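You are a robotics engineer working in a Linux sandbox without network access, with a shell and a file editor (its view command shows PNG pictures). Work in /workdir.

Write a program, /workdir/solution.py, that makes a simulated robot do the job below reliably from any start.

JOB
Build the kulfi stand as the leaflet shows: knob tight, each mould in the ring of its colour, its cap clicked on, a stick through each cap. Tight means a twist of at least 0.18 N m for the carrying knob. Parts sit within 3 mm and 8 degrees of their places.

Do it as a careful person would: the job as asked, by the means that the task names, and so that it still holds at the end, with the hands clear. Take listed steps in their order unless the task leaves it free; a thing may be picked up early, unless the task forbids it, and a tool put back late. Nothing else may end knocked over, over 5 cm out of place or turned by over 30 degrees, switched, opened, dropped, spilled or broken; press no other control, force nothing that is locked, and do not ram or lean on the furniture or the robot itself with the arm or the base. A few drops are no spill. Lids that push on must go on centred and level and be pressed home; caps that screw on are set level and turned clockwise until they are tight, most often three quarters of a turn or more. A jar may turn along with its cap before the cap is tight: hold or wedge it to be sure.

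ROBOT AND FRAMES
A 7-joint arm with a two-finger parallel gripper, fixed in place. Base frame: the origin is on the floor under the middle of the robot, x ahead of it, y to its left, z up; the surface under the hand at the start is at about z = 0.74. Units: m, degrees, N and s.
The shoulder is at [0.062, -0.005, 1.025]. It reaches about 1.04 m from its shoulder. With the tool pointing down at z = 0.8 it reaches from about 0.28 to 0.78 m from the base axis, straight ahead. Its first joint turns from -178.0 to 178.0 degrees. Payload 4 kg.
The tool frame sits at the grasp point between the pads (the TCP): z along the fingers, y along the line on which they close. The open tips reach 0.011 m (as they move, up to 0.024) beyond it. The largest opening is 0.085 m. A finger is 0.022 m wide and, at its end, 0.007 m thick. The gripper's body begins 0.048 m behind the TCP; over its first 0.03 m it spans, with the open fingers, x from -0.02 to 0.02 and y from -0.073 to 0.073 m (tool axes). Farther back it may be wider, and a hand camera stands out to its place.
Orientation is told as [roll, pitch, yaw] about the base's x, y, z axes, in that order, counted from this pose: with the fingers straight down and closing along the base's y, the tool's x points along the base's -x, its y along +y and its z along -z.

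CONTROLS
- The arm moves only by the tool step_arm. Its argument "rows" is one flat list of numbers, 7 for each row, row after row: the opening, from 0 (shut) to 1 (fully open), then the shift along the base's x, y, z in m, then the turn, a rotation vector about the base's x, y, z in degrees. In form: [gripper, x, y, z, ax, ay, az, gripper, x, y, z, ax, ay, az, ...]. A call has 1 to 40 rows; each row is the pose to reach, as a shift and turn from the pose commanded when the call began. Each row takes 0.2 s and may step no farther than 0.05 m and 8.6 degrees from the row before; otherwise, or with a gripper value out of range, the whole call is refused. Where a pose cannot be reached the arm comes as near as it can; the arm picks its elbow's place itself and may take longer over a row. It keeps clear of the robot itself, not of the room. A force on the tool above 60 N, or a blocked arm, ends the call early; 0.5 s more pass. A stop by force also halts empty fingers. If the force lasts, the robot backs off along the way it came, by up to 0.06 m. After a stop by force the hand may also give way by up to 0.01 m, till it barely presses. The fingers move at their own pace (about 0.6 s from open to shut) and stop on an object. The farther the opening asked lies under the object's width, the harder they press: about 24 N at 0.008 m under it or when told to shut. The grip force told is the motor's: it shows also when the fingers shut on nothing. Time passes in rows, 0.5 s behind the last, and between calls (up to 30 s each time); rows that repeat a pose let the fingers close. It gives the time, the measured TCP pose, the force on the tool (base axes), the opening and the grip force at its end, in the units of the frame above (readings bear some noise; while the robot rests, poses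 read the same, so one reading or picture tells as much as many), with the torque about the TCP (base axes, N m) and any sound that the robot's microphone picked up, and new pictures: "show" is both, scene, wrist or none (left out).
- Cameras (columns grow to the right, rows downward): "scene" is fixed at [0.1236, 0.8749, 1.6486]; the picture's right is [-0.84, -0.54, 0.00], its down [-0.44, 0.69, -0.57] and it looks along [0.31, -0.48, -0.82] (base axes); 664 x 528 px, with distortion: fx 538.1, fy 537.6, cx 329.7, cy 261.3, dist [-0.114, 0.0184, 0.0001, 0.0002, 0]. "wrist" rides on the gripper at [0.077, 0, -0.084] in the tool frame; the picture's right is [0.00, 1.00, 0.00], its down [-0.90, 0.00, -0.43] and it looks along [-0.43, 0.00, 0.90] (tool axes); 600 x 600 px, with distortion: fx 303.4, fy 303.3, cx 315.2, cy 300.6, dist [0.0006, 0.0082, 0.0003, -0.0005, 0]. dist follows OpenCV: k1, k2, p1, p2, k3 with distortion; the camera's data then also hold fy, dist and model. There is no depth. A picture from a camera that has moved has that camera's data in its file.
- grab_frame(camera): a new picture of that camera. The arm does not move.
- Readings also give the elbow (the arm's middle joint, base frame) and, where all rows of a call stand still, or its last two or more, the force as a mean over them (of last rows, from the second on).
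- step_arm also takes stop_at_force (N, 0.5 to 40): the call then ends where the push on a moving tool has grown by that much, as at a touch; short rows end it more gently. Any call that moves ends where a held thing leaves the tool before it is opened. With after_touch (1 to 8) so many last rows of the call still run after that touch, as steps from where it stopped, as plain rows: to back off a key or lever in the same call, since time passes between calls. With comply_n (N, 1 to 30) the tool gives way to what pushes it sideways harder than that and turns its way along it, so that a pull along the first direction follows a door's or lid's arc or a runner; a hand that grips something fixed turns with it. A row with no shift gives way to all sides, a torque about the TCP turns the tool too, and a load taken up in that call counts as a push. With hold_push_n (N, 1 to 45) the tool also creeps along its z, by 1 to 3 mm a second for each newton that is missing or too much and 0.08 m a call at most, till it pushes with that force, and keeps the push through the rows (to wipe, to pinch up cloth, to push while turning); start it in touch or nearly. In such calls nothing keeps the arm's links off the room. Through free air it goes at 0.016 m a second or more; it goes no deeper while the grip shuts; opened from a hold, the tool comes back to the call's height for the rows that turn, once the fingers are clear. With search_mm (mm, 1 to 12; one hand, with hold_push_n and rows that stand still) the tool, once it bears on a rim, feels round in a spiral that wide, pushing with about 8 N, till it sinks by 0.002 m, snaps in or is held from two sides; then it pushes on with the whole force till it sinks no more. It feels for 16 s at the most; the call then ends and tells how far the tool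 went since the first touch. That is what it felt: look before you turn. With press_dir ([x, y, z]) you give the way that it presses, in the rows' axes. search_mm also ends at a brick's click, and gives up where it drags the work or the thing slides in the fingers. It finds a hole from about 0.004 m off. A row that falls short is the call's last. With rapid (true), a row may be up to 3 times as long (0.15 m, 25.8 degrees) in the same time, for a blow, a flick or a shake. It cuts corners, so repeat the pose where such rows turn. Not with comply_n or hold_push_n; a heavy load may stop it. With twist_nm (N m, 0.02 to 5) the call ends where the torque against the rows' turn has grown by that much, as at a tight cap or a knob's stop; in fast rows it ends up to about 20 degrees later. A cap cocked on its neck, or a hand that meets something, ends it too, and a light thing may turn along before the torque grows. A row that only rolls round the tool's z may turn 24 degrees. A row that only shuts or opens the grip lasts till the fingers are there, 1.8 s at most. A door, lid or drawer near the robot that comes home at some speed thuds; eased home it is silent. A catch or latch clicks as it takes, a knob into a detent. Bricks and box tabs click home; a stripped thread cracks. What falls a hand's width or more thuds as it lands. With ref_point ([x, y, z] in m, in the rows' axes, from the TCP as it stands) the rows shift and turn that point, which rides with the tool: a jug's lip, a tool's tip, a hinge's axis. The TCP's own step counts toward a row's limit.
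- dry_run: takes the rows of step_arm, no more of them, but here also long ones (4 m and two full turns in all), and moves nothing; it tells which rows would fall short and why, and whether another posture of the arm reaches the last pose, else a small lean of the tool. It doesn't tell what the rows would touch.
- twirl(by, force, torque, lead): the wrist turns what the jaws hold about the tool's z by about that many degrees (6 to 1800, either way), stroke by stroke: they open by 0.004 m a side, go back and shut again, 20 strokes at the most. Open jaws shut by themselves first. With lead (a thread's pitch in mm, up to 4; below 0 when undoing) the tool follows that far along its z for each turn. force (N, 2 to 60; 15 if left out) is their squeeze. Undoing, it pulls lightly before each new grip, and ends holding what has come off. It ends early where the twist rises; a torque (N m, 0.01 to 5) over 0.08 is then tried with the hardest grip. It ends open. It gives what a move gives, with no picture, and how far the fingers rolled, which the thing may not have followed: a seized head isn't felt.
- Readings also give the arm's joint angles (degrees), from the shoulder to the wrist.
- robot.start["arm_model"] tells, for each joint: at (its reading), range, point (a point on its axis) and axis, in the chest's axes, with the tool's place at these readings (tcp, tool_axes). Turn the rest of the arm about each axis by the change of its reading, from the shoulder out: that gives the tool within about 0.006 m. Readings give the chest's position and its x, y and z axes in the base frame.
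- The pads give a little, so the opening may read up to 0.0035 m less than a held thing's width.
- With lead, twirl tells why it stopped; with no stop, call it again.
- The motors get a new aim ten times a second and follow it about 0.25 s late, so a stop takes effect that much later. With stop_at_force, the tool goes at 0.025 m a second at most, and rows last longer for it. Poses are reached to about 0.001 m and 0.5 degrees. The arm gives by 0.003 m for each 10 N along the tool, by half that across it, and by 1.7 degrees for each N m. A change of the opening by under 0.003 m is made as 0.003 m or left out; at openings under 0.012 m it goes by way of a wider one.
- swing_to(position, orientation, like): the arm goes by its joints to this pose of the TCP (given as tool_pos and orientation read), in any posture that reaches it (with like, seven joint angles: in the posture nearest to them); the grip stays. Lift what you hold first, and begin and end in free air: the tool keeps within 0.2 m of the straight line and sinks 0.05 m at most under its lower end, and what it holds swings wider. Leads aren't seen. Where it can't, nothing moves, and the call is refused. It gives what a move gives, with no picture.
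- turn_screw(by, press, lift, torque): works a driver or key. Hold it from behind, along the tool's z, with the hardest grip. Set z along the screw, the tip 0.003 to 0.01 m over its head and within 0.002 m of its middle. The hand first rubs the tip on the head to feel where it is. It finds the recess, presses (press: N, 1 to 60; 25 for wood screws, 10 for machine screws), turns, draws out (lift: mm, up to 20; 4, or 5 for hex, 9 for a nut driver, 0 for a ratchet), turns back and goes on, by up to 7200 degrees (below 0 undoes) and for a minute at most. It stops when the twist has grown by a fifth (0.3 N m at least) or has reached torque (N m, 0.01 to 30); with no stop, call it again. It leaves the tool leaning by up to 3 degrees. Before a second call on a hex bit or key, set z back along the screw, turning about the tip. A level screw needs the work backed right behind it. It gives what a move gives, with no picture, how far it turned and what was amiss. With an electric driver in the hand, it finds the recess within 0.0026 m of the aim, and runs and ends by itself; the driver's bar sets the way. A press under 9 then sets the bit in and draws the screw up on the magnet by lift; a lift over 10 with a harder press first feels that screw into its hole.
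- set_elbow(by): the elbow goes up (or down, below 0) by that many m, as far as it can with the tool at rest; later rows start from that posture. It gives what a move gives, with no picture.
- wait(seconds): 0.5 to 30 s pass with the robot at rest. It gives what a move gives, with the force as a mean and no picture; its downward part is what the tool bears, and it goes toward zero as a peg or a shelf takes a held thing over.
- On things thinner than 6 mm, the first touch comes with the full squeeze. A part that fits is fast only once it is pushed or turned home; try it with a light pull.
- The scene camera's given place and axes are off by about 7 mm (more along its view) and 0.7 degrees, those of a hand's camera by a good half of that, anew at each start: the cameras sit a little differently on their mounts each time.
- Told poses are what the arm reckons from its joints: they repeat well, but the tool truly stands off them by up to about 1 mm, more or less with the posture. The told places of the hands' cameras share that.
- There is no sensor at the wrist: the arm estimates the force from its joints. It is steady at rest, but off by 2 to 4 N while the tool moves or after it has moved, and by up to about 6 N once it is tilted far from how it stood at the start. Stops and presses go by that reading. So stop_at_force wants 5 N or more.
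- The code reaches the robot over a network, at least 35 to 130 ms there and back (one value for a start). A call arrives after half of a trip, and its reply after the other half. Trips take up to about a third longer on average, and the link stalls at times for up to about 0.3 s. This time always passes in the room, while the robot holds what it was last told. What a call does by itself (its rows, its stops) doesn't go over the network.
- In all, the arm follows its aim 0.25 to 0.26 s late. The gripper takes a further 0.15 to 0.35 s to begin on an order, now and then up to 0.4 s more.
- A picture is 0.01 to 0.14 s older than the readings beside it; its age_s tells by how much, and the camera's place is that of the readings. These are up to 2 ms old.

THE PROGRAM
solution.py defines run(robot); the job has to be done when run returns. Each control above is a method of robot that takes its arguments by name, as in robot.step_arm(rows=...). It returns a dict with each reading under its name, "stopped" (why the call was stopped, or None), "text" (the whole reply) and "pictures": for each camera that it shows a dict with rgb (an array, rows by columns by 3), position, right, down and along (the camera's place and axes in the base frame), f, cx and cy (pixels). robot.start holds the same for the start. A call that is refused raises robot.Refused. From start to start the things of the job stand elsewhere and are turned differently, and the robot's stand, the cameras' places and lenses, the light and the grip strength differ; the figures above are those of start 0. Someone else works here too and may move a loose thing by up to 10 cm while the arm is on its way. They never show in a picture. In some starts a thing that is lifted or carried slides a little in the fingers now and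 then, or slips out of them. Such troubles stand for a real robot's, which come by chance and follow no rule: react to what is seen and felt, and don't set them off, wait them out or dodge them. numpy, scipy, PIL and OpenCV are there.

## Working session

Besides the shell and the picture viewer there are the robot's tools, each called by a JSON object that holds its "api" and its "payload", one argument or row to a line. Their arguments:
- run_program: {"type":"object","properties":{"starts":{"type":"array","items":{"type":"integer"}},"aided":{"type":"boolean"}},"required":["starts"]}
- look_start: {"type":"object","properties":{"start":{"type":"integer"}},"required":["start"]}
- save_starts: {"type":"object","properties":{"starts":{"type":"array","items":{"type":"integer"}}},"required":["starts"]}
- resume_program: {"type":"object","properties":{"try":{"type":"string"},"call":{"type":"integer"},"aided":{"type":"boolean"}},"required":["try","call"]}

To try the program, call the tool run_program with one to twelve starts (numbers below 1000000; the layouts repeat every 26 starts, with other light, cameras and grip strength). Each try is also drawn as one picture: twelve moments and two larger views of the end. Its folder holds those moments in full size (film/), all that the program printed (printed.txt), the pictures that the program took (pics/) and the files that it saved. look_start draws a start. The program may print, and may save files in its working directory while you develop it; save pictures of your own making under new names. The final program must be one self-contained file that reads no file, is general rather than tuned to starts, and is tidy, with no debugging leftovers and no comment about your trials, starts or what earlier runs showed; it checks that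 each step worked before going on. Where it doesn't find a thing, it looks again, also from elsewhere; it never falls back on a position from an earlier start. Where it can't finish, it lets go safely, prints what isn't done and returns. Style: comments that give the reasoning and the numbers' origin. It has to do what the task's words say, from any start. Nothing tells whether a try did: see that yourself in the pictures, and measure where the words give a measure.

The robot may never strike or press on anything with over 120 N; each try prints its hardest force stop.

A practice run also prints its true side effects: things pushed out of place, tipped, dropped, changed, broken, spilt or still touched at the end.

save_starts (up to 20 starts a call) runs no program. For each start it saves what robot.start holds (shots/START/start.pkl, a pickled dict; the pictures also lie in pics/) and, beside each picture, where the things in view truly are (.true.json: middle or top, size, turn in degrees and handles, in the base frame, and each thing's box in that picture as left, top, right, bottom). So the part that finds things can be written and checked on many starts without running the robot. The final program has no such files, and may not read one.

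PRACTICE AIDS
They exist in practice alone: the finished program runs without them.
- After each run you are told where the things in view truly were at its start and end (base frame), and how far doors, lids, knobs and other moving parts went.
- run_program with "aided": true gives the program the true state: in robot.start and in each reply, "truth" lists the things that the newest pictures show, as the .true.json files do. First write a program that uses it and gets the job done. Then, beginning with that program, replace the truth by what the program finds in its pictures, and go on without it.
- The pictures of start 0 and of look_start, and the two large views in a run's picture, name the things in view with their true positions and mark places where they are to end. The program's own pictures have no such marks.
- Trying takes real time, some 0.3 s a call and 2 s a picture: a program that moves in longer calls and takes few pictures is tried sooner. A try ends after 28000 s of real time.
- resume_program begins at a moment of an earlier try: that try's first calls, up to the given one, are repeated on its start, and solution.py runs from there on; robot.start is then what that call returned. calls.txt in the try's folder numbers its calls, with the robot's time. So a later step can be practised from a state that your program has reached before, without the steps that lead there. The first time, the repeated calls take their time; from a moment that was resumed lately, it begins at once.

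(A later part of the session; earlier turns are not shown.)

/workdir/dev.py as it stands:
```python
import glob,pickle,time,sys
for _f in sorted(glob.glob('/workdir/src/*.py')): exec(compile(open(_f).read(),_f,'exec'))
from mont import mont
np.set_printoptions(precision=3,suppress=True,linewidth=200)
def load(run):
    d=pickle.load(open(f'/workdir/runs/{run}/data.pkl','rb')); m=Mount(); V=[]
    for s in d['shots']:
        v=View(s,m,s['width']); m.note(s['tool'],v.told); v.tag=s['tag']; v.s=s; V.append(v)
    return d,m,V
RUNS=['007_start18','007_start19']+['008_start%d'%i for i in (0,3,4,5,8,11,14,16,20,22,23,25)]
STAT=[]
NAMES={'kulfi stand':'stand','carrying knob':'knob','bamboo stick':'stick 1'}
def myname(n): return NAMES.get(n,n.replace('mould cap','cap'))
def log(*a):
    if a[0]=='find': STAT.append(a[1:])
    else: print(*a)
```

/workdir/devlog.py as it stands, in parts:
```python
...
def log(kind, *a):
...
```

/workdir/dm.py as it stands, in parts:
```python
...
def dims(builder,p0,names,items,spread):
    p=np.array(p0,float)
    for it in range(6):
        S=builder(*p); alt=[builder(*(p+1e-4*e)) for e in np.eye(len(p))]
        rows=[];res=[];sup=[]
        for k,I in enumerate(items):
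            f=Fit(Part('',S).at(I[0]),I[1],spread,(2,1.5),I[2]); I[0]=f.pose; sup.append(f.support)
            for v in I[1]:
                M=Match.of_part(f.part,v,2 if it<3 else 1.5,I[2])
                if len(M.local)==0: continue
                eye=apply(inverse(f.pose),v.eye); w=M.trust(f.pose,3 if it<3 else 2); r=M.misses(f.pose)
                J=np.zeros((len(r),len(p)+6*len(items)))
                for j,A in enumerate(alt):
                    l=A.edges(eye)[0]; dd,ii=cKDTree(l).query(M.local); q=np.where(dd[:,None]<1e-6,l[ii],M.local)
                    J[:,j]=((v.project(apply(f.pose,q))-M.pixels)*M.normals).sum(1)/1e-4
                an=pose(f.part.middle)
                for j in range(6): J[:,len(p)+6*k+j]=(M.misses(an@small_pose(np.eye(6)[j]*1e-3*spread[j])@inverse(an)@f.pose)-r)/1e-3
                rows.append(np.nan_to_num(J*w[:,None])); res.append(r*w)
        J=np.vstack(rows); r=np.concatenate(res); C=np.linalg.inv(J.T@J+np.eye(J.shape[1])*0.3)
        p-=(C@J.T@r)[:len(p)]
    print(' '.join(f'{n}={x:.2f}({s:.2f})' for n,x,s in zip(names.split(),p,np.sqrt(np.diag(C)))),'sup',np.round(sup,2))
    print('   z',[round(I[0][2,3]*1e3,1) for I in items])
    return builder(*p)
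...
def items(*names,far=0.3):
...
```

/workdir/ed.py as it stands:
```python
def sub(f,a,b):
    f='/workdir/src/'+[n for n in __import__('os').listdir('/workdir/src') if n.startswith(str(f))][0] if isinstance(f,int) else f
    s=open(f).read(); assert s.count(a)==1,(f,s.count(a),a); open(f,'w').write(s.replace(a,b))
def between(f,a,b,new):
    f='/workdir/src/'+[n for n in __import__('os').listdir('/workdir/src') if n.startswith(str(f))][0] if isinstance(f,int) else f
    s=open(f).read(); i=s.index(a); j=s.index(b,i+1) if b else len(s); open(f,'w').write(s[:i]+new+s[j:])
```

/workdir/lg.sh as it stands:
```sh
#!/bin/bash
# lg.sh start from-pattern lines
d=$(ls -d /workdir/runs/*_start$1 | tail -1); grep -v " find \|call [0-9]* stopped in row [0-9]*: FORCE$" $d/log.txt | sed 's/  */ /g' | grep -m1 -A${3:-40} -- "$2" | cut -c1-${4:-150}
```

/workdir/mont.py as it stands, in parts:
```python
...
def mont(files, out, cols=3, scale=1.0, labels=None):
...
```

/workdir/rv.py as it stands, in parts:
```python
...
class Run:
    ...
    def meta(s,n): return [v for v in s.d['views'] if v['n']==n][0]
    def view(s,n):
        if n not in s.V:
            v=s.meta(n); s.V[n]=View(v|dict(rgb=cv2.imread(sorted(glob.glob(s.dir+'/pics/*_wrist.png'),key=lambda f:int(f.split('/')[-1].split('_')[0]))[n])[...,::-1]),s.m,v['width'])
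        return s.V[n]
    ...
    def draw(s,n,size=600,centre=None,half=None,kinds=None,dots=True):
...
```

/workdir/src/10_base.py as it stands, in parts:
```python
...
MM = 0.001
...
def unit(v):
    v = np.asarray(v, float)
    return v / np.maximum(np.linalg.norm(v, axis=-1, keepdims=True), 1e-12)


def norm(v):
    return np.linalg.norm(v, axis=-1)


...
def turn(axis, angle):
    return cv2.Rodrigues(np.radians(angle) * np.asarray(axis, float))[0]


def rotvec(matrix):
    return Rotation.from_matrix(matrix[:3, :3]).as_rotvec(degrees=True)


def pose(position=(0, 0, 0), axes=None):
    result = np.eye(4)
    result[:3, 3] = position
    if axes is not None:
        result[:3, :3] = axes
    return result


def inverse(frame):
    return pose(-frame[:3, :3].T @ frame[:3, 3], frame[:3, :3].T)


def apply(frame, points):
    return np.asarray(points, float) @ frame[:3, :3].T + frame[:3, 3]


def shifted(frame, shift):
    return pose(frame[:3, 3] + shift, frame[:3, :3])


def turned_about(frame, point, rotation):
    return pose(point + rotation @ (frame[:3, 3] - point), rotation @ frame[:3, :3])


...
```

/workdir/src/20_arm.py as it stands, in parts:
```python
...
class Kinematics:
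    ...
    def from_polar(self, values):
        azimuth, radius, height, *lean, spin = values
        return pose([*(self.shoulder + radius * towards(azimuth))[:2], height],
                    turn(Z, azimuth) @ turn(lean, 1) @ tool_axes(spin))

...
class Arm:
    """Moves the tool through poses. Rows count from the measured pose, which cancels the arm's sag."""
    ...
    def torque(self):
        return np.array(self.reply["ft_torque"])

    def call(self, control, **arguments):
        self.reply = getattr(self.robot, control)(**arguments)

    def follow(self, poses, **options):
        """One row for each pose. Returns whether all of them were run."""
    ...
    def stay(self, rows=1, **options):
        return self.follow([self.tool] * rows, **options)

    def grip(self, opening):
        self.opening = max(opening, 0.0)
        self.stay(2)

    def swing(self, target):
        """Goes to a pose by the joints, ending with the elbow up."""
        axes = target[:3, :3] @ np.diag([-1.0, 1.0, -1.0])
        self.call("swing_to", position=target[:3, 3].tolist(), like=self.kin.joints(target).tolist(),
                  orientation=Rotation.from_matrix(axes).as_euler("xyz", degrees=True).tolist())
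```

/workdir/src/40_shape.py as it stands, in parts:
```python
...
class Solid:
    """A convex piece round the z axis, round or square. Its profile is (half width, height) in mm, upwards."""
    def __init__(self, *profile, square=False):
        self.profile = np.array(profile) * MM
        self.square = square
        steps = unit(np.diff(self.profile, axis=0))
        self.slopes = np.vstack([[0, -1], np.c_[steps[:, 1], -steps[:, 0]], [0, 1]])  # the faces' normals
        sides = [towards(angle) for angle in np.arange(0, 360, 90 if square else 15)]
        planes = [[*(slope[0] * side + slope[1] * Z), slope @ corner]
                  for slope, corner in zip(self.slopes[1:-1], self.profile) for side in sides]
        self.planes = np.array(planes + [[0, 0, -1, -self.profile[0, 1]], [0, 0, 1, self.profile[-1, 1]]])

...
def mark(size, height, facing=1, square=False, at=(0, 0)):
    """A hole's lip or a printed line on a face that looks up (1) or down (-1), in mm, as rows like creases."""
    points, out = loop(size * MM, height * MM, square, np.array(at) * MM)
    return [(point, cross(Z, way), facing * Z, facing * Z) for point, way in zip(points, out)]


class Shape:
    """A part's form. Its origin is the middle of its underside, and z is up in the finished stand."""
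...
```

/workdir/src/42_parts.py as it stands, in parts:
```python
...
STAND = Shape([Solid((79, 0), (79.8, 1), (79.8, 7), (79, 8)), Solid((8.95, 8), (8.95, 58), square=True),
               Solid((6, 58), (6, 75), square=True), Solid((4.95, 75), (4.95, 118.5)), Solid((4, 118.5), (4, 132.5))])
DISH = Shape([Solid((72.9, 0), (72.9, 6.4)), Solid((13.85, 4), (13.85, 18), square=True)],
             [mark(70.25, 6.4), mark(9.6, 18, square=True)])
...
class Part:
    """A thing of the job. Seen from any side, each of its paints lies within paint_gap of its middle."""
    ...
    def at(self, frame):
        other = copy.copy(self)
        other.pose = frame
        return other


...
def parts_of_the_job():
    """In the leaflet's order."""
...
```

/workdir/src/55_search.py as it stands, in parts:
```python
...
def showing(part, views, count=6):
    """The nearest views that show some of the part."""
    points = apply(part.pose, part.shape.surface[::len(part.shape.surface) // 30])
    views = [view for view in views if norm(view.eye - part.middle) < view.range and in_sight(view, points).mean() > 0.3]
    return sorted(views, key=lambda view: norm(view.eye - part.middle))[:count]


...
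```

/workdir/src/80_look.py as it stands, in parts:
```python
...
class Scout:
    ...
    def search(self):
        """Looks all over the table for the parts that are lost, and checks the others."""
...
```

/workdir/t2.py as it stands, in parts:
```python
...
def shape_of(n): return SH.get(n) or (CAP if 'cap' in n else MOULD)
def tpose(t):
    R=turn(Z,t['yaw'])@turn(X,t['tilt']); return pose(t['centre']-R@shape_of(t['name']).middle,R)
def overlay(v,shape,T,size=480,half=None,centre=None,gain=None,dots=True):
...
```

View /workdir/v/a.png

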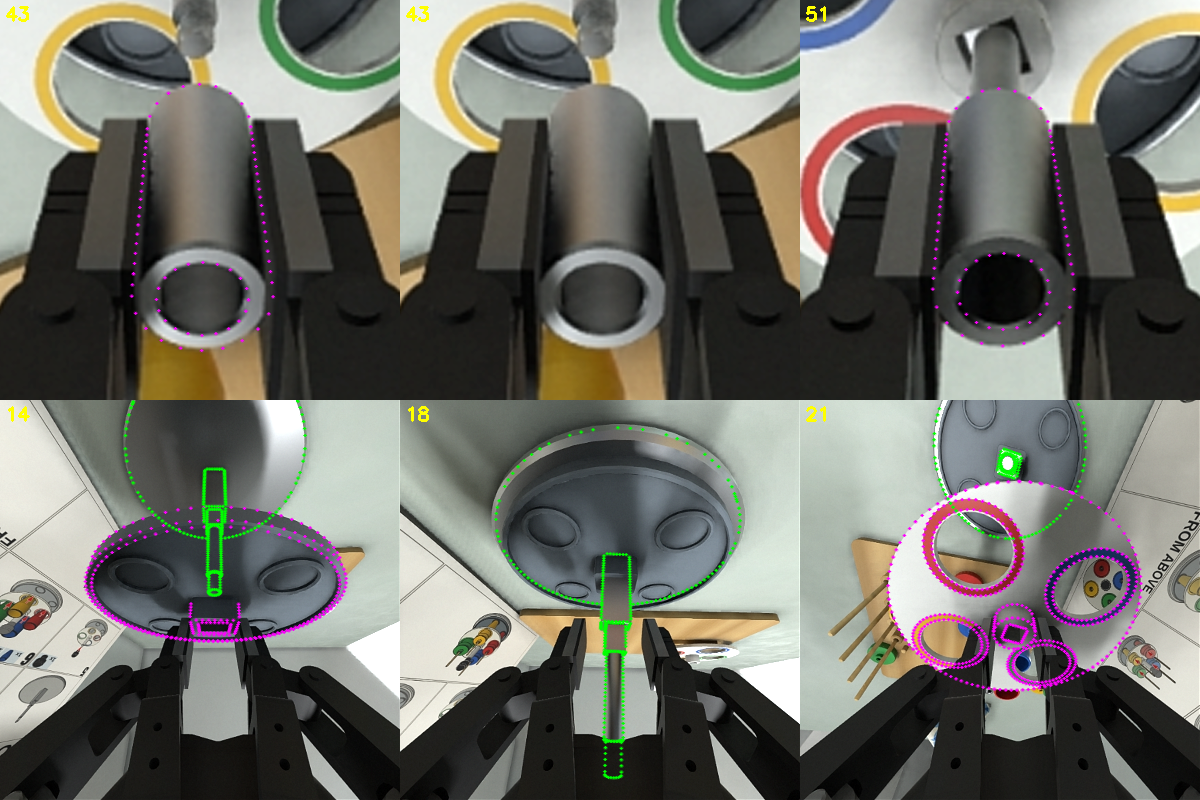

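```bash
cd /workdir && ./lg.sh 4 "== drip" 27 140; ./lg.sh 7 "== holder" 22 130; for s in 0 1 2 4 6 7; do echo $s; grep "TRUTH\|left the tool$" runs/010_start$s/log.txt | head -3 | cut -c1-130; done
```

```text
 68.6 == drip dish final cost 4.9 slant -38 w 28/42 tcp [ 0. 8. 35.] call 26
 114.6 close pic 11 [ 0.2 -0.5 -0.2 0. 0. -0.6] sup 0.76/0.76 seen 1.0 err [ 0.1 -0.4 -0.1] tilt 0.0/0 0.94
 116.7 close pic 12 [-0.1 0. 0.1 0. 0. 0. ] sup 0.72/0.72 seen 1.9 err [ 0.1 -0.4 0. ] tilt 0.0/0 0.94
 118.5 at grasp [ 0.78 -0.08 0.2 ] F [ 0.1 -0.1 0.7]
 119.9 closed 28.0 22.9 F [0.4 0.5 1.2]
 135.3 held pic 13 [ 0.1 -0. -0.4 -0.1 0.2 -0. ] sup 0.60/0.61 seen 0.9 err [0.2 0.2 0.3] tilt 0.4/0
 135.3 stand pic 13 [ 0.3 3.3 -0.2 0. 0. 0. ] sup 0.52/0.44 seen 0.6 err [ 0. 3.3 -1.8] tilt 0.0/0
 137.6 held pic 14 [ 0. -0. -0. 0. 0. -0.] sup 0.62/0.62 seen 0.9 err [-0. -0.1 0.5] tilt 0.3/0
 137.6 stand pic 14 [-0.2 0.1 0.1 0. 0. 0. ] sup 0.51/0.51 seen 1.0 err [-0.2 3.4 -1.7] tilt 0.0/0
 142.6 lowered 71.0 [ 0.09 -0.15 71.3 ] F [1.7 1.8 0.3]
 143.4 held pic 15 [ 0.1 -0. -0.1 0. -0. -0. ] sup 0.55/0.55 seen 0.9 err [0.1 0.2 0.6] tilt 0.2/0
 143.4 stand pic 15 [-0.3 -0.2 0.3 0. 0. 0. ] sup 0.53/0.53 seen 0.8 err [-0.5 3.2 -1.4] tilt 0.0/0
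 146.8 lowered 54.0 [ 0.34 0.28 53.44] F [0.6 0.5 0. ]
 147.6 held pic 16 [-0. 0. 0. -0. -0. 0.] sup 0.55/0.55 seen 0.9 err [0.1 0.4 0.3] tilt 0.3/0
 147.6 stand pic 16 [-0.1 0.1 0.1 0. 0. 0. ] sup 0.50/0.51 seen 0.8 err [-0.6 3.3 -1.3] tilt 0.0/0
 150.7 lowered -5.0 [-0.49 -1.82 47.88] F [ 1. -1.8 0.3]
 152.5 lowered -5.0 [ 0.61 0.58 49.88] F [ 2.6 -1.3 -0.6]
 156.0 call 47 the tool went since the first touch: [-0.0017, -0.0009, -0.0065]|stopped in row 3: it sank and bears again, or is held from t
 156.0 searched [-0.79 -0.32 0. ] 43.08 F [ 0.3 -1.6 1.4]
 157.3 lowered -5.0 [ 0.2 0. 42.68] F [ 0.6 -0.1 0.1]
 159.2 held pic 17 [ 1.9 0.4 -1.4 0.8 10.9 -0.1] sup 0.49/0.21 seen 0.9 err [-1.5 1.1 -0.7] tilt 10.8/10
 159.2 stand pic 17 [-0.3 -0.1 0.5 0. 0. 0. ] sup 0.54/0.54 seen 0.5 err [ 0.1 3.2 -0.8] tilt 0.0/0
 159.2 Traceback (most recent call last):
 File "solution.py", line 2115, in run
 try: _run(robot)
 ~~~~^^^^^^^
 File "solution.py", line 2053, in run
 Builder(robot).build()
 168.9 == holder plate final cost 2.1 slant 12 w 26/40 tcp [-0. -1. 32.] call 49
 176.5 close pic 18 [ 0.1 -0. 0.3 0. -0.1 0. ] sup 0.96/0.96 seen 0.9 err [-1.1 -0.2 0.5] tilt 5.6/5 0.99
 178.9 close pic 19 [ 0.1 0. 0. 0. -0. 0. ] sup 0.94/0.94 seen 1.6 err [-1. -0.2 0.5] tilt 5.6/5 1.0
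 181.3 at grasp [-0.38 -0.27 -0.46] F [ 0.8 -0.2 1.5]
 182.7 closed 25.9 25.7 F [ 0.8 -0.1 1.6]
 191.5 held pic 20 [-0. -0.1 -0.4 0.1 -0.1 0. ] sup 0.88/0.88 seen 0.6 err [-0.6 -0.2 0.3] tilt 0.4/0
 191.5 stand pic 20 [-0.1 0.2 -0.2 0. 0. 0. ] sup 0.71/0.71 seen 1.1 err [-0.7 0.2 -1.2] tilt 0.0/0
 194.9 held pic 21 [ 0. -0. -0.1 -0. -0. 0. ] sup 0.87/0.87 seen 0.6 err [-0.2 -0.6 0. ] tilt 0.2/0
 194.9 stand pic 21 [-0. 0.1 -0.2 0. 0. 0. ] sup 0.71/0.71 seen 1.1 err [-0.7 0.3 -1.3] tilt 0.0/0
 198.5 lowered 64.5 [ 0.01 -0.3 63.87] F [0.3 0.5 0.9]
 199.3 held pic 22 [ 0. 0. -0. -0. -0. -0.] sup 0.87/0.87 seen 0.6 err [-0.6 -0. 0.4] tilt 0.1/0
 199.3 stand pic 22 [0. 0. 0. 0. 0. 0.] sup 0.00/0.00 seen 0.0 err [-0.7 0.3 -1.3] tilt 0.0/0
 199.3 SETBACK the stand is not where it was F [0.2 0.5 1. ]
 200.6 around stand F [0.3 0.4 1. ]
 218.5 held pic 27 [ 0. 0. 0. -0. 0.1 0. ] sup 0.88/0.88 seen 0.6 err [-0.5 0.1 0.2] tilt 18.2/18
 223.8 held pic 28 [-0. -0. -0. 0. -0.1 -0. ] sup 0.88/0.88 seen 0.6 err [-0.4 0.2 0.4] tilt 0.3/0
 223.8 stand pic 28 [-0.4 0.1 -0.2 0. 0. 0. ] sup 0.66/0.67 seen 1.1 err [-0.6 -0.4 -4.1] tilt 0.1/0
 227.2 held pic 29 [ 0. -0. 0. 0. 0. 0.] sup 0.87/0.87 seen 0.6 err [ 0. -0.2 0.3] tilt 0.1/0
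 227.2 stand pic 29 [-0.1 0.2 -0.2 0. 0. 0. ] sup 0.67/0.67 seen 1.1 err [-0.7 -0.3 -4.3] tilt 0.1/0
 230.6 lowered 64.5 [ 0.13 -0.24 63.63] F [0.2 1.5 0.2]
 231.4 held pic 30 [-0. -0. -0. -0. -0. -0.] sup 0.87/0.87 seen 0.6 err [-0.9 -0.1 0.1] tilt 0.4/0
 231.4 stand pic 30 [0. 0. 0. 0. 0. 0.] sup 0.00/0.00 seen 0.0 err [-0.7 -0.3 -4.3] tilt 0.1/0
 235.9 lowered 21.0 [-0.16 0.07 21.22] F [-0.5 1.5 -0.6]
0
 471.2    TRUTH moved kulfi stand [0.629, 0.313, 0.806] [0.626, 0.311, 0.841] 1 pic 49
 471.2    TRUTH moved drip dish [0.629, 0.313, 0.759] [0.626, 0.31, 0.793] 1 pic 49
 471.2    TRUTH moved holder plate [0.628, 0.313, 0.807] [0.626, 0.311, 0.842] 1 pic 49
1
 206.2    call 60 stopped in row 6: the held thing left the tool
 471.8    TRUTH moved kulfi stand [0.643, 0.206, 0.806] [0.642, 0.207, 0.84] 1 pic 54
 471.8    TRUTH moved drip dish [0.644, 0.206, 0.759] [0.642, 0.207, 0.792] 1 pic 54
2
 534.1    TRUTH moved kulfi stand [0.651, 0.246, 0.806] [0.646, 0.245, 0.806] 0 pic 59
 534.1    TRUTH moved drip dish [0.651, 0.245, 0.759] [0.646, 0.244, 0.759] 0 pic 59
 534.1    TRUTH moved holder plate [0.652, 0.245, 0.807] [0.646, 0.244, 0.807] 0 pic 59
4
6
 722.9    TRUTH moved kulfi stand [0.663, 0.262, 0.806] [0.66, 0.258, 0.806] 0 pic 73
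 722.9    TRUTH moved drip dish [0.663, 0.262, 0.759] [0.66, 0.258, 0.759] 0 pic 73
7
 598.9    TRUTH moved kulfi stand [0.67, 0.305, 0.806] [0.665, 0.302, 0.806] 0 pic 65
 598.9    TRUTH moved drip dish [0.67, 0.305, 0.759] [0.665, 0.302, 0.759] 0 pic 65
```

```bash
cd /workdir && export OMP_NUM_THREADS=1 OPENBLAS_NUM_THREADS=1 && python - <<'E'
from rv import *
from t2 import *
def T(R,n,name): return tpose([t for t in R.meta(n)['truth'] if t['name']==name][0])
R=Run('4'); R6=Run('6'); R0=Run('0'); R1=Run('1')
def rim(R,n):
    F=T(R,n,'kulfi stand'); F[2,3]=.74; v=R.view(n); e=apply(inverse(F),v.eye); c=unit(e*[1,1,0])*.06
    return overlay(v,STAND,F,400,half=0.06,centre=c)
def o(R,n,name): return overlay(R.view(n),shape_of(name),T(R,n,name),400)
mont([rim(R,14),rim(R,16),rim(R6,18),R1.draw(45,400,half=28),R0.draw(40,400,half=28),R1.draw(47,400,half=28,kinds=['held'])],'v/a.png',3)
E
```

```text
(no output)
```

View /workdir/v/a.png

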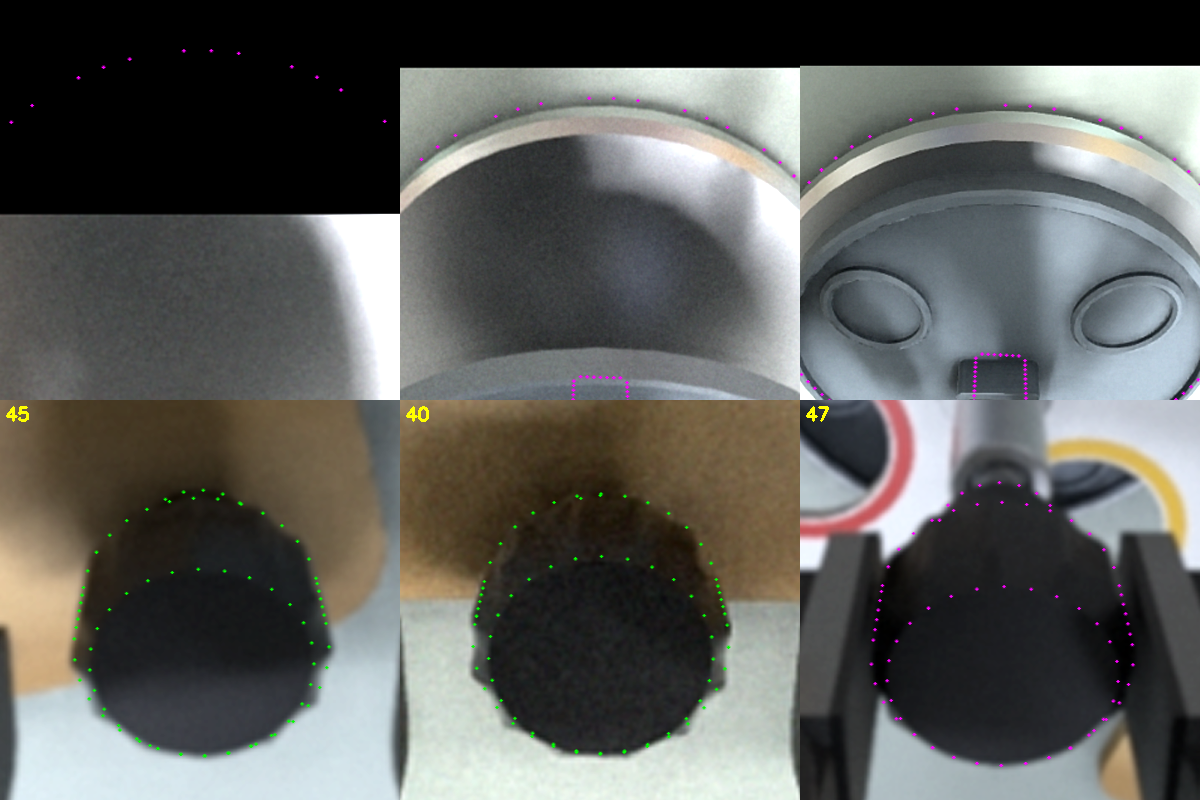

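```bash
cd /workdir && export OMP_NUM_THREADS=1 OPENBLAS_NUM_THREADS=1 && python - <<'E'
from ed import *
sub(40,"np.arange(0, 360, 90 if square else 15)]","np.arange(0, 360, 90 if square else 15 if profile[0][0] < 30 else 9)]")
sub('/workdir/dm.py',"spread,(2,1.5),I[2])","spread,I[2])")
E
cat > t21.py <<'E'
from dm import *
def T(R,n,name): return tpose([t for t in R.meta(n)['truth'] if t['name']==name][0])
I=items('stand')
for s in '012467':
    R=Run(s); ns=[x[1] for x in R.d['snaps'] if x[0]=='stand'][:4]; F=T(R,ns[0],'kulfi stand')
    for n in ns: R.view(n).hidden_by=[Part('',DISH).at([x[3] for x in R.d['snaps'] if x[0]=='held' and x[1]==n][0])]
    I.append([F,showing(Part('',STAND).at(F),[R.view(n) for n in range(1,11)],4)+[R.view(n) for n in ns],[]])
for i in I: i[0][2,3]=.74
b=lambda R,z0,z1,R2,h,a,ha,b,hb,c,hc,t,ht:Shape([Solid((R,z0),(R,z1),(R2,h)),Solid((a,8),(a,ha),square=True),Solid((b,ha),(b,hb),square=True),Solid((c,hb),(c,hc)),Solid((t,hc),(t,ht))],[mark(R2,h)])
S=dims(b,[80,1.5,5.5,78,8,8.95,58,6,75,4.95,118.5,4,132.5],'R z0 z1 R2 h a ha b hb c hc t ht',I,(3,3,.3,0,0,1))
mont([overlay(I[k][1][j],S,I[k][0],400,half=.09,centre=[0,0,.02]) for k,j in ((2,0),(3,1),(5,0),(5,-1),(6,2),(7,3))],'v/a.png',3)
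E
python t21.py
```

```text
R=80.10(0.02) z0=2.90(0.16) z1=4.83(0.14) R2=78.00(0.01) h=8.57(0.11) a=8.83(0.01) ha=56.41(0.13) b=5.90(0.02) hb=72.69(0.13) c=4.88(0.01) hc=116.84(0.11) t=4.12(0.01) ht=130.92(0.11) sup [0.69 0.78 0.71 0.6  0.69 0.68 0.72 0.66]
   z [np.float64(741.3), np.float64(741.0), np.float64(741.3), np.float64(741.1), np.float64(741.3), np.float64(741.5), np.float64(742.1), np.float64(740.6)]
```

View /workdir/v/a.png

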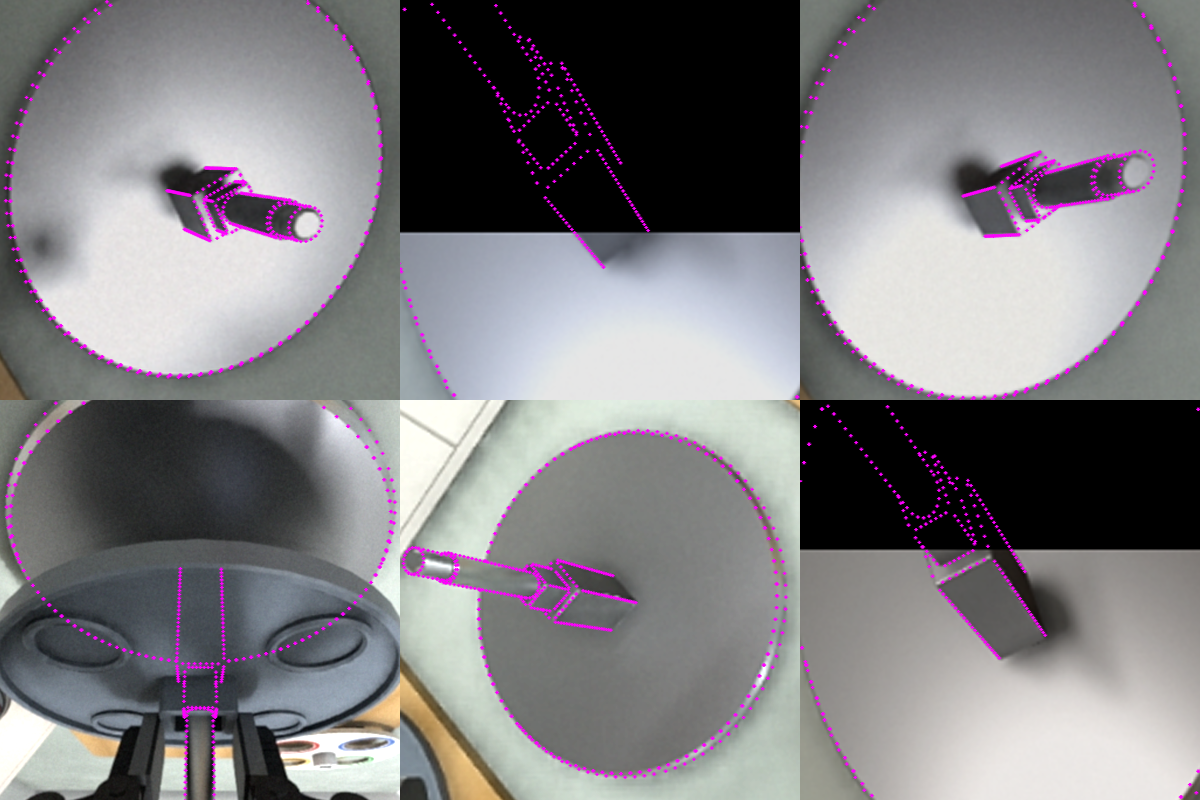

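```bash
cd /workdir && export OMP_NUM_THREADS=1 OPENBLAS_NUM_THREADS=1 && sed -i 's/^S=dims.*/S=dims(b,[80,3,7,78,10,8.9,58,6,74.5,4.95,118.3,4,132.3],"R z0 z1 R2 h a ha b hb c hc t ht",I,(3,3,0,0,0,1))/; /^mont/d' t21.py && (python t21.py & cat > t24.py <<'E'
from dm import *
def snap_items(name,kinds=('close',)):
    out=[]
    for s in '01267':
        R=Run(s); sn=[x for x in R.d['snaps'] if x[2]==name and x[0] in kinds][:2]
        if sn: p=[q for q in parts_of_the_job() if q.name==name][0].at(sn[-1][3]); out.append([p.pose,showing(p,[R.view(n) for n in range(1,11)],3)+[R.view(x[1]) for x in sn],[]])
    return out
I=items('tube')+snap_items('spacer tube')
S1=dims(lambda R,h,b,c:Shape([Solid((R-.6,0),(R,.6),(R,h-.6),(R-.6,h))],[mark(b,h),mark(c,h)]),[8.8,43,5.7,8.4],'R h b c',I,(3,3,.3,0,0,0))
ims=[overlay(I[k][1][-1],S1,I[k][0],400) for k in (-1,-2)]
def near(i): return sorted(i[1],key=lambda v:norm(v.eye-i[0][:3,3]))[1]
I=items('cap',far=.22)
S=dims(lambda R,h,a,ha,b,c:Shape([Solid((R-.5,0),(R,1),(R,h-1),(R-1,h)),Solid((a,h),(a,ha))],[mark(b,ha),mark(c,h)]),[23.8,12,7.1,19.2,3.15,22.8],'R h a ha b c',I,(3,3,.3,0,0,0))
ims+=[overlay(near(I[k]),S,I[k][0],400) for k in (0,-1)]
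I=items('mould',far=.25)
S=dims(lambda R,h,a,ha,b,c:Shape([Solid((R,0),(a,h),(a,ha-1),(a-.8,ha))],[mark(b,ha),mark(c,ha)]),[10.8,44,20.5,72,17.8,19.9],'R h a ha b c',I,(3,3,.3,0,0,0))
ims+=[overlay(near(I[k]),S,I[k][0],400) for k in (0,-1)]
mont(ims,'v/a.png',3)
E
python t24.py; wait) | sed 's/np.float64//g'
```

```text
R=8.85(0.01) h=43.35(0.13) b=5.75(0.02) c=8.42(0.02) sup [0.76 0.77 0.78 0.63 0.75 0.71]
   z [(749.3), (748.2), (749.8), (748.9), (750.3), (748.9)]
R=80.08(0.02) z0=4.44(0.09) z1=7.38(0.06) R2=77.99(0.01) h=10.11(0.03) a=8.82(0.01) ha=58.12(0.07) b=5.91(0.02) hb=74.22(0.07) c=4.88(0.01) hc=118.21(0.02) t=4.13(0.01) ht=131.89(0.04) sup [0.68 0.75 0.72 0.56 0.69 0.66 0.72 0.68]
   z [(740.0), (740.0), (740.0), (740.0), (740.0), (740.0), (740.0), (740.0)]Traceback (most recent call last):
  File "/workdir/t24.py", line 13, in <module>
    S=dims(lambda R,h,a,ha,b,c:Shape([Solid((R-.5,0),(R,1),(R,h-1),(R-1,h)),Solid((a,h),(a,ha))],[mark(b,ha),mark(c,h)]),[23.8,12,7.1,19.2,3.15,22.8],'R h a ha b c',I,(3,3,.3,0,0,0))
  File "/workdir/dm.py", line 21, in dims
    J=np.vstack(rows); r=np.concatenate(res); C=np.linalg.inv(J.T@J+np.eye(J.shape[1])*0.3)
    return _nx.concatenate(arrs, 0, dtype=dtype, casting=casting)
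           ~~~~~~~~~~~~~~~^^^^^^^^^^^^^^^^^^^^^^^^^^^^^^^^^^^^^^^
ValueError: need at least one array to concatenate
```

View /workdir/v/a.png

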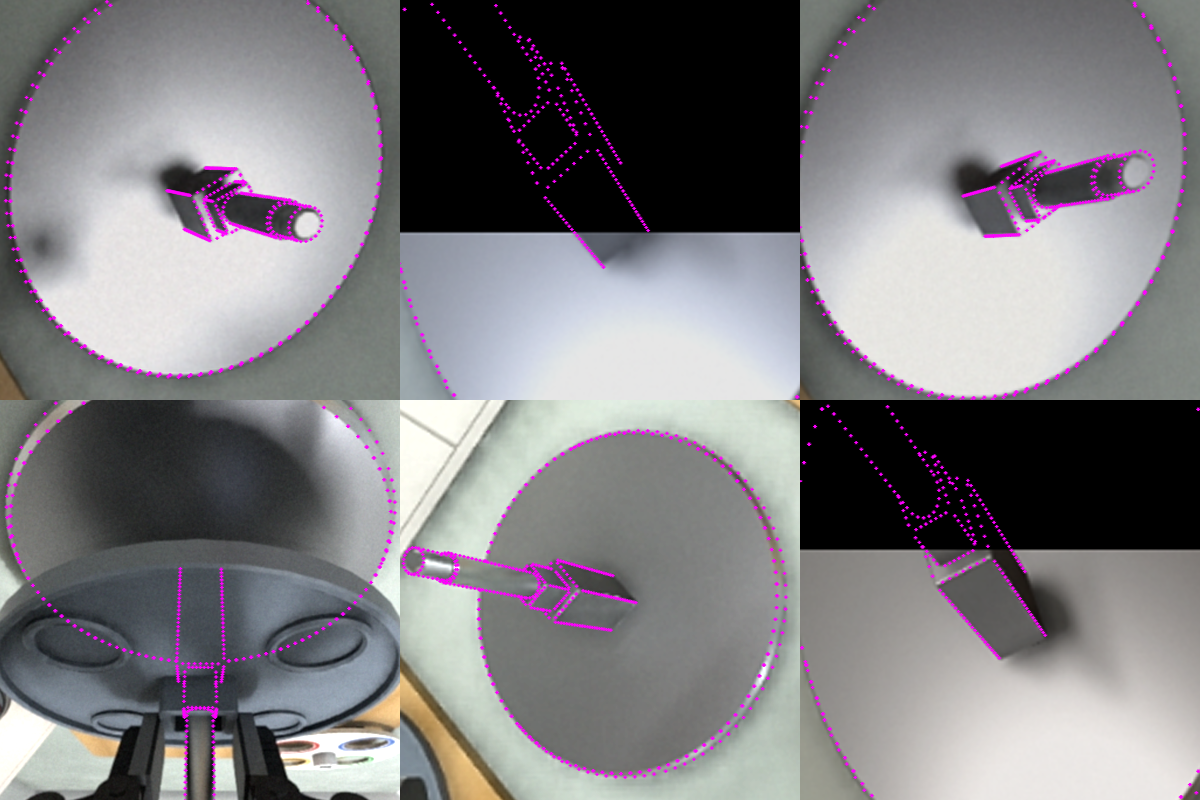

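```bash
cd /workdir && grep -n "335\.\|33[6-9]\.\|34[0-9]\." runs/010_start0/calls.txt; grep -n " 396\." runs/010_start1/calls.txt; cat src/10_base.py src/20_arm.py > solution.py; cat >> solution.py <<'E'

def run(robot):
    np.set_printoptions(precision=2, suppress=True)
    arm = Arm.__new__(Arm); arm.robot = robot; arm.reply = robot.start; arm.opening = 0.023
    T0 = arm.tool; axis = apply(T0, 0.012 * Z); f = open('log.txt', 'w')
    def p(tag):
        print(tag, 'ang %.0f' % rotvec(arm.tool @ inverse(T0))[2], 'd', ((apply(arm.tool, .012 * Z) - axis) / MM).round(1), 'F', arm.force, 'Tz', arm.torque[2], 'w %.1f' % (arm.width / MM), (arm.reply['stopped'] or '')[:40], 'CRACK' * ('crack' in arm.reply['text']), file=f, flush=True)
    def at(a, dz=0): return shifted(turned_about(T0, axis, turn(Z, a)), dz * MM * Z)
    def go(a, b, s, dz=0, **o): return arm.follow([at(x, dz) for x in np.linspace(a, b, int(abs(b - a) / s) + 1)], **o)
    p('start')
    for k in range(10):
        arm.grip(0.041); p('open'); now = rotvec(arm.tool @ inverse(T0))[2]; dz = -0.8 * k
        go(now, 70, 8, dz); p('back'); arm.grip(0.023); p('shut')
        arm.stay(3, hold_push_n=6); p('push'); dz = (arm.tool - T0)[2, 3] / MM
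        for a in range(70, -70, -35):
            go(a, a - 35, 5, dz); p('  turn')
        arm.stay(show='wrist'); print([t for t in arm.reply['truth'] if 'knob' in t['name'] or 'stand' in t['name']], file=f)
    arm.grip(0.041); go(-70, 0, 8, dz); p('back')
    arm.call('twirl', by=90, force=20, torque=0.25, lead=1.25); p('twirl'); print(arm.reply['text'][-500:], file=f)
E
```

```text
124:124 335.3 s step_arm
125:125 336.5 s step_arm
126:126 345.4 s step_arm
127:127 346.2 s step_arm
128:128 348.0 s step_arm
499:499 1335.9 s step_arm
500:500 1337.5 s step_arm
501:501 1338.3 s step_arm
502:502 1340.0 s step_arm
503:503 1345.9 s step_arm
504:504 1346.7 s step_arm
505:505 1347.8 s step_arm
506:506 1349.7 s step_arm
150:150 396.5 s step_arm
```

{"api": "resume_program", "payload": {
  "try": "010_start1",
  "call": 150,
  "aided": true
}}

```text
start 1: the program ran to its end; ended at 588 s after 93 calls; force stops 0; side effects: none; picture: runs/011_start1/film.png
truly, at the start (base frame, m): kulfi stand middle [0.646, 0.208, 0.806], turned -89.0 degrees; drip dish middle [0.703, 0.415, 0.759], turned -91.0 degrees; holder plate middle [0.518, 0.573, 0.764], turned 87.0 degrees; spacer tube middle [0.544, -0.104, 0.771], turned -9.0 degrees; red mould middle [0.715, -0.083, 0.786], turned -90.0 degrees; bamboo stick middle [0.53, 0.057, 0.812], turned -90.0 degrees; yellow mould middle [0.666, 0.053, 0.786], turned 119.0 degrees; bamboo stick middle [0.53, 0.022, 0.812], turned -90.0 degrees; green mould middle [0.666, -0.155, 0.786], turned -180.0 degrees; bamboo stick middle [0.53, -0.013, 0.812], turned -90.0 degrees; blue mould middle [0.715, -0.013, 0.786], turned -90.0 degrees; bamboo stick middle [0.53, -0.048, 0.812], turned -90.0 degrees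; carrying knob middle [0.495, -0.165, 0.766], turned 64.0 degrees; red mould cap middle [0.598, 0.051, 0.76], turned -179.0 degrees; yellow mould cap middle [0.794, -0.114, 0.75], turned -10.0 degrees; green mould cap middle [0.63, -0.013, 0.76], turned -90.0 degrees
truly, at the end (base frame, m): kulfi stand middle [0.643, 0.209, 0.806], turned -90.0 degrees; drip dish middle [0.644, 0.21, 0.759], turned 1.0 degrees; holder plate middle [0.643, 0.21, 0.807], turned -90.0 degrees; spacer tube middle [0.643, 0.21, 0.838], turned 83.0 degrees; red mould middle [0.715, -0.083, 0.786], turned -90.0 degrees; bamboo stick middle [0.53, 0.057, 0.812], turned -90.0 degrees; yellow mould middle [0.666, 0.053, 0.786], turned 119.0 degrees; bamboo stick middle [0.53, 0.022, 0.812], turned -90.0 degrees; green mould middle [0.666, -0.155, 0.786], turned -180.0 degrees; bamboo stick middle [0.53, -0.013, 0.812], turned -90.0 degrees; blue mould middle [0.715, -0.013, 0.786], turned -90.0 degrees; bamboo stick middle [0.53, -0.048, 0.812], turned -90.0 degrees; carrying knob middle [0.643, 0.209, 0.879], turned -75.0 degrees; red mould cap middle [0.598, 0.051, 0.76], turned -179.0 degrees; yellow mould cap middle [0.794, -0.114, 0.75], turned -10.0 degrees; green mould cap middle [0.63, -0.013, 0.76], turned -90.0 degrees
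```

```bash
cd /workdir && d=$(ls -d runs/* | tail -1); python - <<E
import re
L=open('$d/log.txt').read().split('\n')
for l in L[:46]+L[-14:]:
    if l.startswith('[{'): l=str([(t['centre'],t['yaw']) for t in eval(l)])
    print(re.sub(' +',' ',l)[:170])
E
```

```text
start ang 0 d [0. 0. 0.] F [-2.7 -2.3 1.6] Tz 0.04 w 33.6 stopped in row 12: the force on the tool 
open ang 0 d [0.6 1.2 0. ] F [ 0.7 -0.1 0.5] Tz 0.03 w 41.2 
back ang 70 d [ 0.8 -0.9 -1. ] F [0.7 1.5 0.2] Tz 0.06 w 41.2 
shut ang 70 d [-0.1 0.4 -0.1] F [-0.4 0.4 -0.4] Tz 0.1 w 33.6 
push ang 70 d [-0.1 0.4 -0.1] F [-1.8 -0.3 6.5] Tz 0.09 w 33.6 
 turn ang 35 d [-0. 0.2 -0.4] F [-3.6 -1.3 6.8] Tz 0.06 w 33.6 
 turn ang 0 d [ 0.2 -0. -0.6] F [-4.5 -3. 7.8] Tz -0.01 w 33.6 
 turn ang -35 d [ 0.2 -0.1 -0.8] F [-0.8 -1.2 5.7] Tz 0.1 w 33.6 
 turn ang -70 d [ 0.3 -0.3 -0.9] F [-0.9 -1.7 3.6] Tz -0.05 w 33.6 
[([0.643, 0.206, 0.806], -88.0), ([0.643, 0.206, 0.883], -38.0)]
open ang -70 d [ 0.3 -0.3 -0.9] F [ 0.7 -0.7 -0.7] Tz -0.07 w 41.2 
back ang 70 d [-0. -0.4 -4.2] F [-0.5 -0.1 0.3] Tz 0.09 w 41.2 
shut ang 70 d [-0. -0.4 -4.2] F [-0.6 0.1 0.5] Tz 0.08 w 33.6 
push ang 70 d [-0. -0.4 -4.2] F [-2. -0.5 6.4] Tz 0.1 w 33.6 
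 turn ang 35 d [-0.4 -0.4 -4.4] F [-3.4 -2.2 5.6] Tz 0.03 w 33.6 
 turn ang 0 d [-0.6 -0.1 -4.5] F [-2.8 -2.9 6.1] Tz 0.06 w 33.6 
 turn ang -35 d [-0.6 0.2 -4.7] F [-3.9 -0.9 4. ] Tz 0.03 w 33.6 
 turn ang -70 d [ 0. 0.2 -4.7] F [-6.1 -2.4 5.1] Tz -0.09 w 33.6 
[([0.643, 0.206, 0.807], -88.0), ([0.643, 0.206, 0.882], -178.0)]
open ang -70 d [-0. 0.2 -4.6] F [ 0.6 -1. 0.3] Tz -0.09 w 41.2 
back ang 70 d [ 1.4 -0.1 -4. ] F [ 0.5 -0.1 0.6] Tz 0.01 w 41.2 
shut ang 70 d [ 0.1 -0.2 -3.9] F [-2.1 -1.1 1. ] Tz 0.01 w 33.6 
push ang 70 d [ 0.1 -0.2 -3.9] F [-4.4 -2.4 6.3] Tz 0.02 w 33.6 
 turn ang 35 d [-0.1 -0.2 -4.1] F [-4.3 -2.5 4.9] Tz 0.01 w 33.6 
 turn ang -0 d [-0.2 -0.2 -4.3] F [-3.2 -1.9 5.5] Tz 0.05 w 33.6 
 turn ang -35 d [-0.1 -0. -4.4] F [-6.2 -1.9 5. ] Tz -0.04 w 33.6 
 turn ang -70 d [ 0.4 -0.1 -4.6] F [-4.6 -1.9 2.9] Tz 0.15 w 33.6 
[([0.643, 0.206, 0.807], -88.0), ([0.643, 0.206, 0.882], 42.0)]
open ang -70 d [ 0.3 -0.2 -4.6] F [ 0.5 -0.6 -0.6] Tz 0.1 w 41.2 
back ang 70 d [ 1.8 0.9 -4. ] F [ 0.1 0. -0.2] Tz 0.06 w 41.2 
shut ang 70 d [ 0.2 1. -3.8] F [-2.5 -1.4 1.7] Tz 0.06 w 33.6 
push ang 70 d [ 0.2 1. -3.8] F [-2.5 -2.3 5.1] Tz 0.07 w 33.6 
 turn ang 35 d [ 0.7 0.8 -4.1] F [-2.7 -0.6 4.4] Tz 0.06 w 33.6 
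 turn ang -0 d [ 0.9 0.2 -4.3] F [0.3 0.8 5.2] Tz -0.02 w 33.6 
 turn ang -35 d [ 0.9 -0.5 -4.4] F [3.6 1.1 2.2] Tz -0.03 w 33.6 
 turn ang -70 d [ 0.7 -1.1 -4.7] F [ 3.7 0.6 -0.1] Tz 0.05 w 33.6 
[([0.643, 0.206, 0.807], -88.0), ([0.643, 0.206, 0.881], -97.0)]
open ang -70 d [ 0.8 -1. -4.7] F [-0.4 -0.5 -0.6] Tz 0.04 w 41.2 
back ang 70 d [-1.7 0.3 -3.9] F [ 1.4 -0.1 -0.5] Tz 0.08 w 41.2 
shut ang 70 d [ 0.2 0.2 -4.4] F [ 3.8 1. -0.4] Tz 0.09 w 33.3 
push ang 70 d [ 0.2 0.2 -4.4] F [2.6 0.3 6.7] Tz 0.08 w 33.3 
 turn ang 35 d [ 0.4 0.1 -4.6] F [1.8 1.5 6.8] Tz 0.21 w 33.3 
 turn ang 0 d [ 0.4 -0.1 -4.8] F [2.8 0.1 5.9] Tz -0.03 w 33.3 
 turn ang -35 d [ 0.5 -0.3 -5.3] F [ 3.3 -0.2 5.9] Tz -0.06 w 33.3 
 turn ang -70 d [ 0.4 -0.4 -5.5] F [ 4.6 -0.7 4.1] Tz 0.17 w 33.3 
[([0.643, 0.206, 0.806], -89.0), ([0.643, 0.206, 0.881], 123.0)]
tool_pos: [0.6433, 0.2086, 0.8843]
orientation: [0.9, 0.3, 112.1]
force: [-0.3, -0.9, -0.4]
mean force: [0.58, -0.21, -0.47]
ft_torque: [-0.17, -0.08, 0.0]
width: 0.0492
gripper_force: 0.0
joint angles: [26.6, 51.0, 16.2, 57.8, -12.7, 73.6, -80.3]
elbow: [0.3561, 0.142, 1.288]
chest position: [0.0001, -0.0001, 1.0248]
chest axes: [[1.0, 0.0, 0.0], [0.0, 1.0, 0.0], [0.0, 0.0, 1.0]]
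fingers rolled: 90.0
strokes: 2
```

```bash
cd /workdir && python - <<E
import re
L=open('runs/011_start1/log.txt').read().split('\n')
o=[]
for l in L[46:97]:
    if l.startswith('[{'): print(o,[(t['centre'],t['yaw']) for t in eval(l)]); o=[]
    elif 'Tz' in l: o.append(re.search(r'Tz (\S+)',l)[1])
    else: print(l[:300])
E
```

```text
['0.14', '0.08', '0.15', '0.19', '0.12', '0.11', '0.07', '0.08'] [([0.643, 0.206, 0.807], -89.0), ([0.643, 0.206, 0.881], -15.0)]
['0.09', '-0.02', '0.05', '0.08', '0.02', '0.18', '0.12', '0.08'] [([0.642, 0.207, 0.807], -88.0), ([0.641, 0.208, 0.881], -124.0)]
['0.14', '0.04', '-0.01', '0.03', '0.07', '0.09', '0.05', '0.15'] [([0.642, 0.207, 0.806], -88.0), ([0.643, 0.207, 0.88], 98.0)]
['0.13', '0.05', '0.1', '0.09', '0.14', '0.21', '0.1', '0.14'] [([0.644, 0.208, 0.808], -89.0), ([0.646, 0.206, 0.881], -40.0)]
['0.06', '0.16', '0.22', '0.27', '0.22', '0.26', '-0.01', '0.1'] [([0.646, 0.207, 0.809], -90.0), ([0.649, 0.204, 0.882], -58.0)]
time: 588.2
tool_pos: [0.6433, 0.2086, 0.8843]
orientation: [0.9, 0.3, 112.1]
force: [-0.3, -0.9, -0.4]
```

```bash
cd /workdir && cat src/10_base.py src/20_arm.py > solution.py; cat >> solution.py <<'E'

def run(robot):
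    np.set_printoptions(precision=1, suppress=True)
    arm = Arm(robot); K = arm.kin; f = open('log.txt', 'w')
    T = K.from_polar([25, 0.55, 1.08, 0, 0, 0, 0]); arm.swing(T); cmd = [arm.tool]
    def mv(tag, d, n, hold=0, ang=0, **o):
        rows = [[1, *(np.array(d) * MM * min(i + 1, n) / n), 0, 0, ang * min(i + 1, n) / n] for i in range(n + hold)]
        arm.call('step_arm', rows=np.ravel(rows).tolist(), **o); cmd[0] = pose(cmd[0][:3, 3] + np.array(d) * MM, turn(Z, ang) @ cmd[0][:3, :3])
        print(tag, d, (arm.tool - cmd[0])[:3, 3] / MM, rotvec(arm.tool @ inverse(cmd[0])), file=f, flush=True)
    mv('stay', (0, 0, 0), 1); mv('out', (90, 40, 0), 4); mv('stay', (0, 0, 0), 5)
    for k in range(3): mv('down', (0, 0, -25), 5)
    for k in range(3): mv('down', (0, 0, -4), 4)
    mv('stay', (0, 0, 0), 5)
    for k in range(4): mv('x', (.4, 0, 0), 1)
    for k in range(4): mv('y', (0, .4, 0), 1)
    for k in range(3): mv('down', (0, 0, -4), 4, stop_at_force=9)
    mv('up', (0, 0, 40), 3)
    for k in range(4): mv('down', (0, 0, -10), 5, 3)
    for k in range(3): mv('spin', (0, 0, 0), 5, 0, 30)
    for k in range(3): mv('spin', (0, 0, 0), 5, 0, -30)
    for k in range(8): mv('down', (0, 0, -1.5), 2)
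E
```

```text
(no output)
```

{"api": "run_program", "payload": {
  "starts": [1],
  "aided": true
}}

```text
start 1: the program ran to its end; ended at 58 s after 41 calls; force stops 0; side effects: none; picture: runs/012_start1/film.png
truly, at the start (base frame, m): kulfi stand middle [0.646, 0.208, 0.806], turned -89.0 degrees; drip dish middle [0.703, 0.415, 0.759], turned -91.0 degrees; holder plate middle [0.518, 0.573, 0.764], turned 87.0 degrees; spacer tube middle [0.544, -0.104, 0.771], turned -9.0 degrees; red mould middle [0.715, -0.083, 0.786], turned -90.0 degrees; bamboo stick middle [0.53, 0.057, 0.812], turned -90.0 degrees; yellow mould middle [0.666, 0.053, 0.786], turned 119.0 degrees; bamboo stick middle [0.53, 0.022, 0.812], turned -90.0 degrees; green mould middle [0.666, -0.155, 0.786], turned -180.0 degrees; bamboo stick middle [0.53, -0.013, 0.812], turned -90.0 degrees; blue mould middle [0.715, -0.013, 0.786], turned -90.0 degrees; bamboo stick middle [0.53, -0.048, 0.812], turned -90.0 degrees; carrying knob middle [0.495, -0.165, 0.766], turned 64.0 degrees; red mould cap middle [0.598, 0.051, 0.76], turned -179.0 degrees; yellow mould cap middle [0.794, -0.114, 0.75], turned -10.0 degrees; green mould cap middle [0.63, -0.013, 0.76], turned -90.0 degrees
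truly, at the end (base frame, m): kulfi stand middle [0.646, 0.208, 0.806], turned -89.0 degrees; drip dish middle [0.703, 0.415, 0.759], turned -91.0 degrees; holder plate middle [0.518, 0.573, 0.764], turned 87.0 degrees; spacer tube middle [0.544, -0.104, 0.771], turned -9.0 degrees; red mould middle [0.715, -0.083, 0.786], turned -90.0 degrees; bamboo stick middle [0.53, 0.057, 0.812], turned -90.0 degrees; yellow mould middle [0.666, 0.053, 0.786], turned 119.0 degrees; bamboo stick middle [0.53, 0.022, 0.812], turned -90.0 degrees; green mould middle [0.666, -0.155, 0.786], turned -180.0 degrees; bamboo stick middle [0.53, -0.013, 0.812], turned -90.0 degrees; blue mould middle [0.715, -0.013, 0.786], turned -90.0 degrees; bamboo stick middle [0.53, -0.048, 0.812], turned -90.0 degrees; carrying knob middle [0.495, -0.165, 0.766], turned 64.0 degrees; red mould cap middle [0.598, 0.051, 0.76], turned -179.0 degrees; yellow mould cap middle [0.794, -0.114, 0.75], turned -10.0 degrees; green mould cap middle [0.63, -0.013, 0.76], turned -90.0 degrees
```

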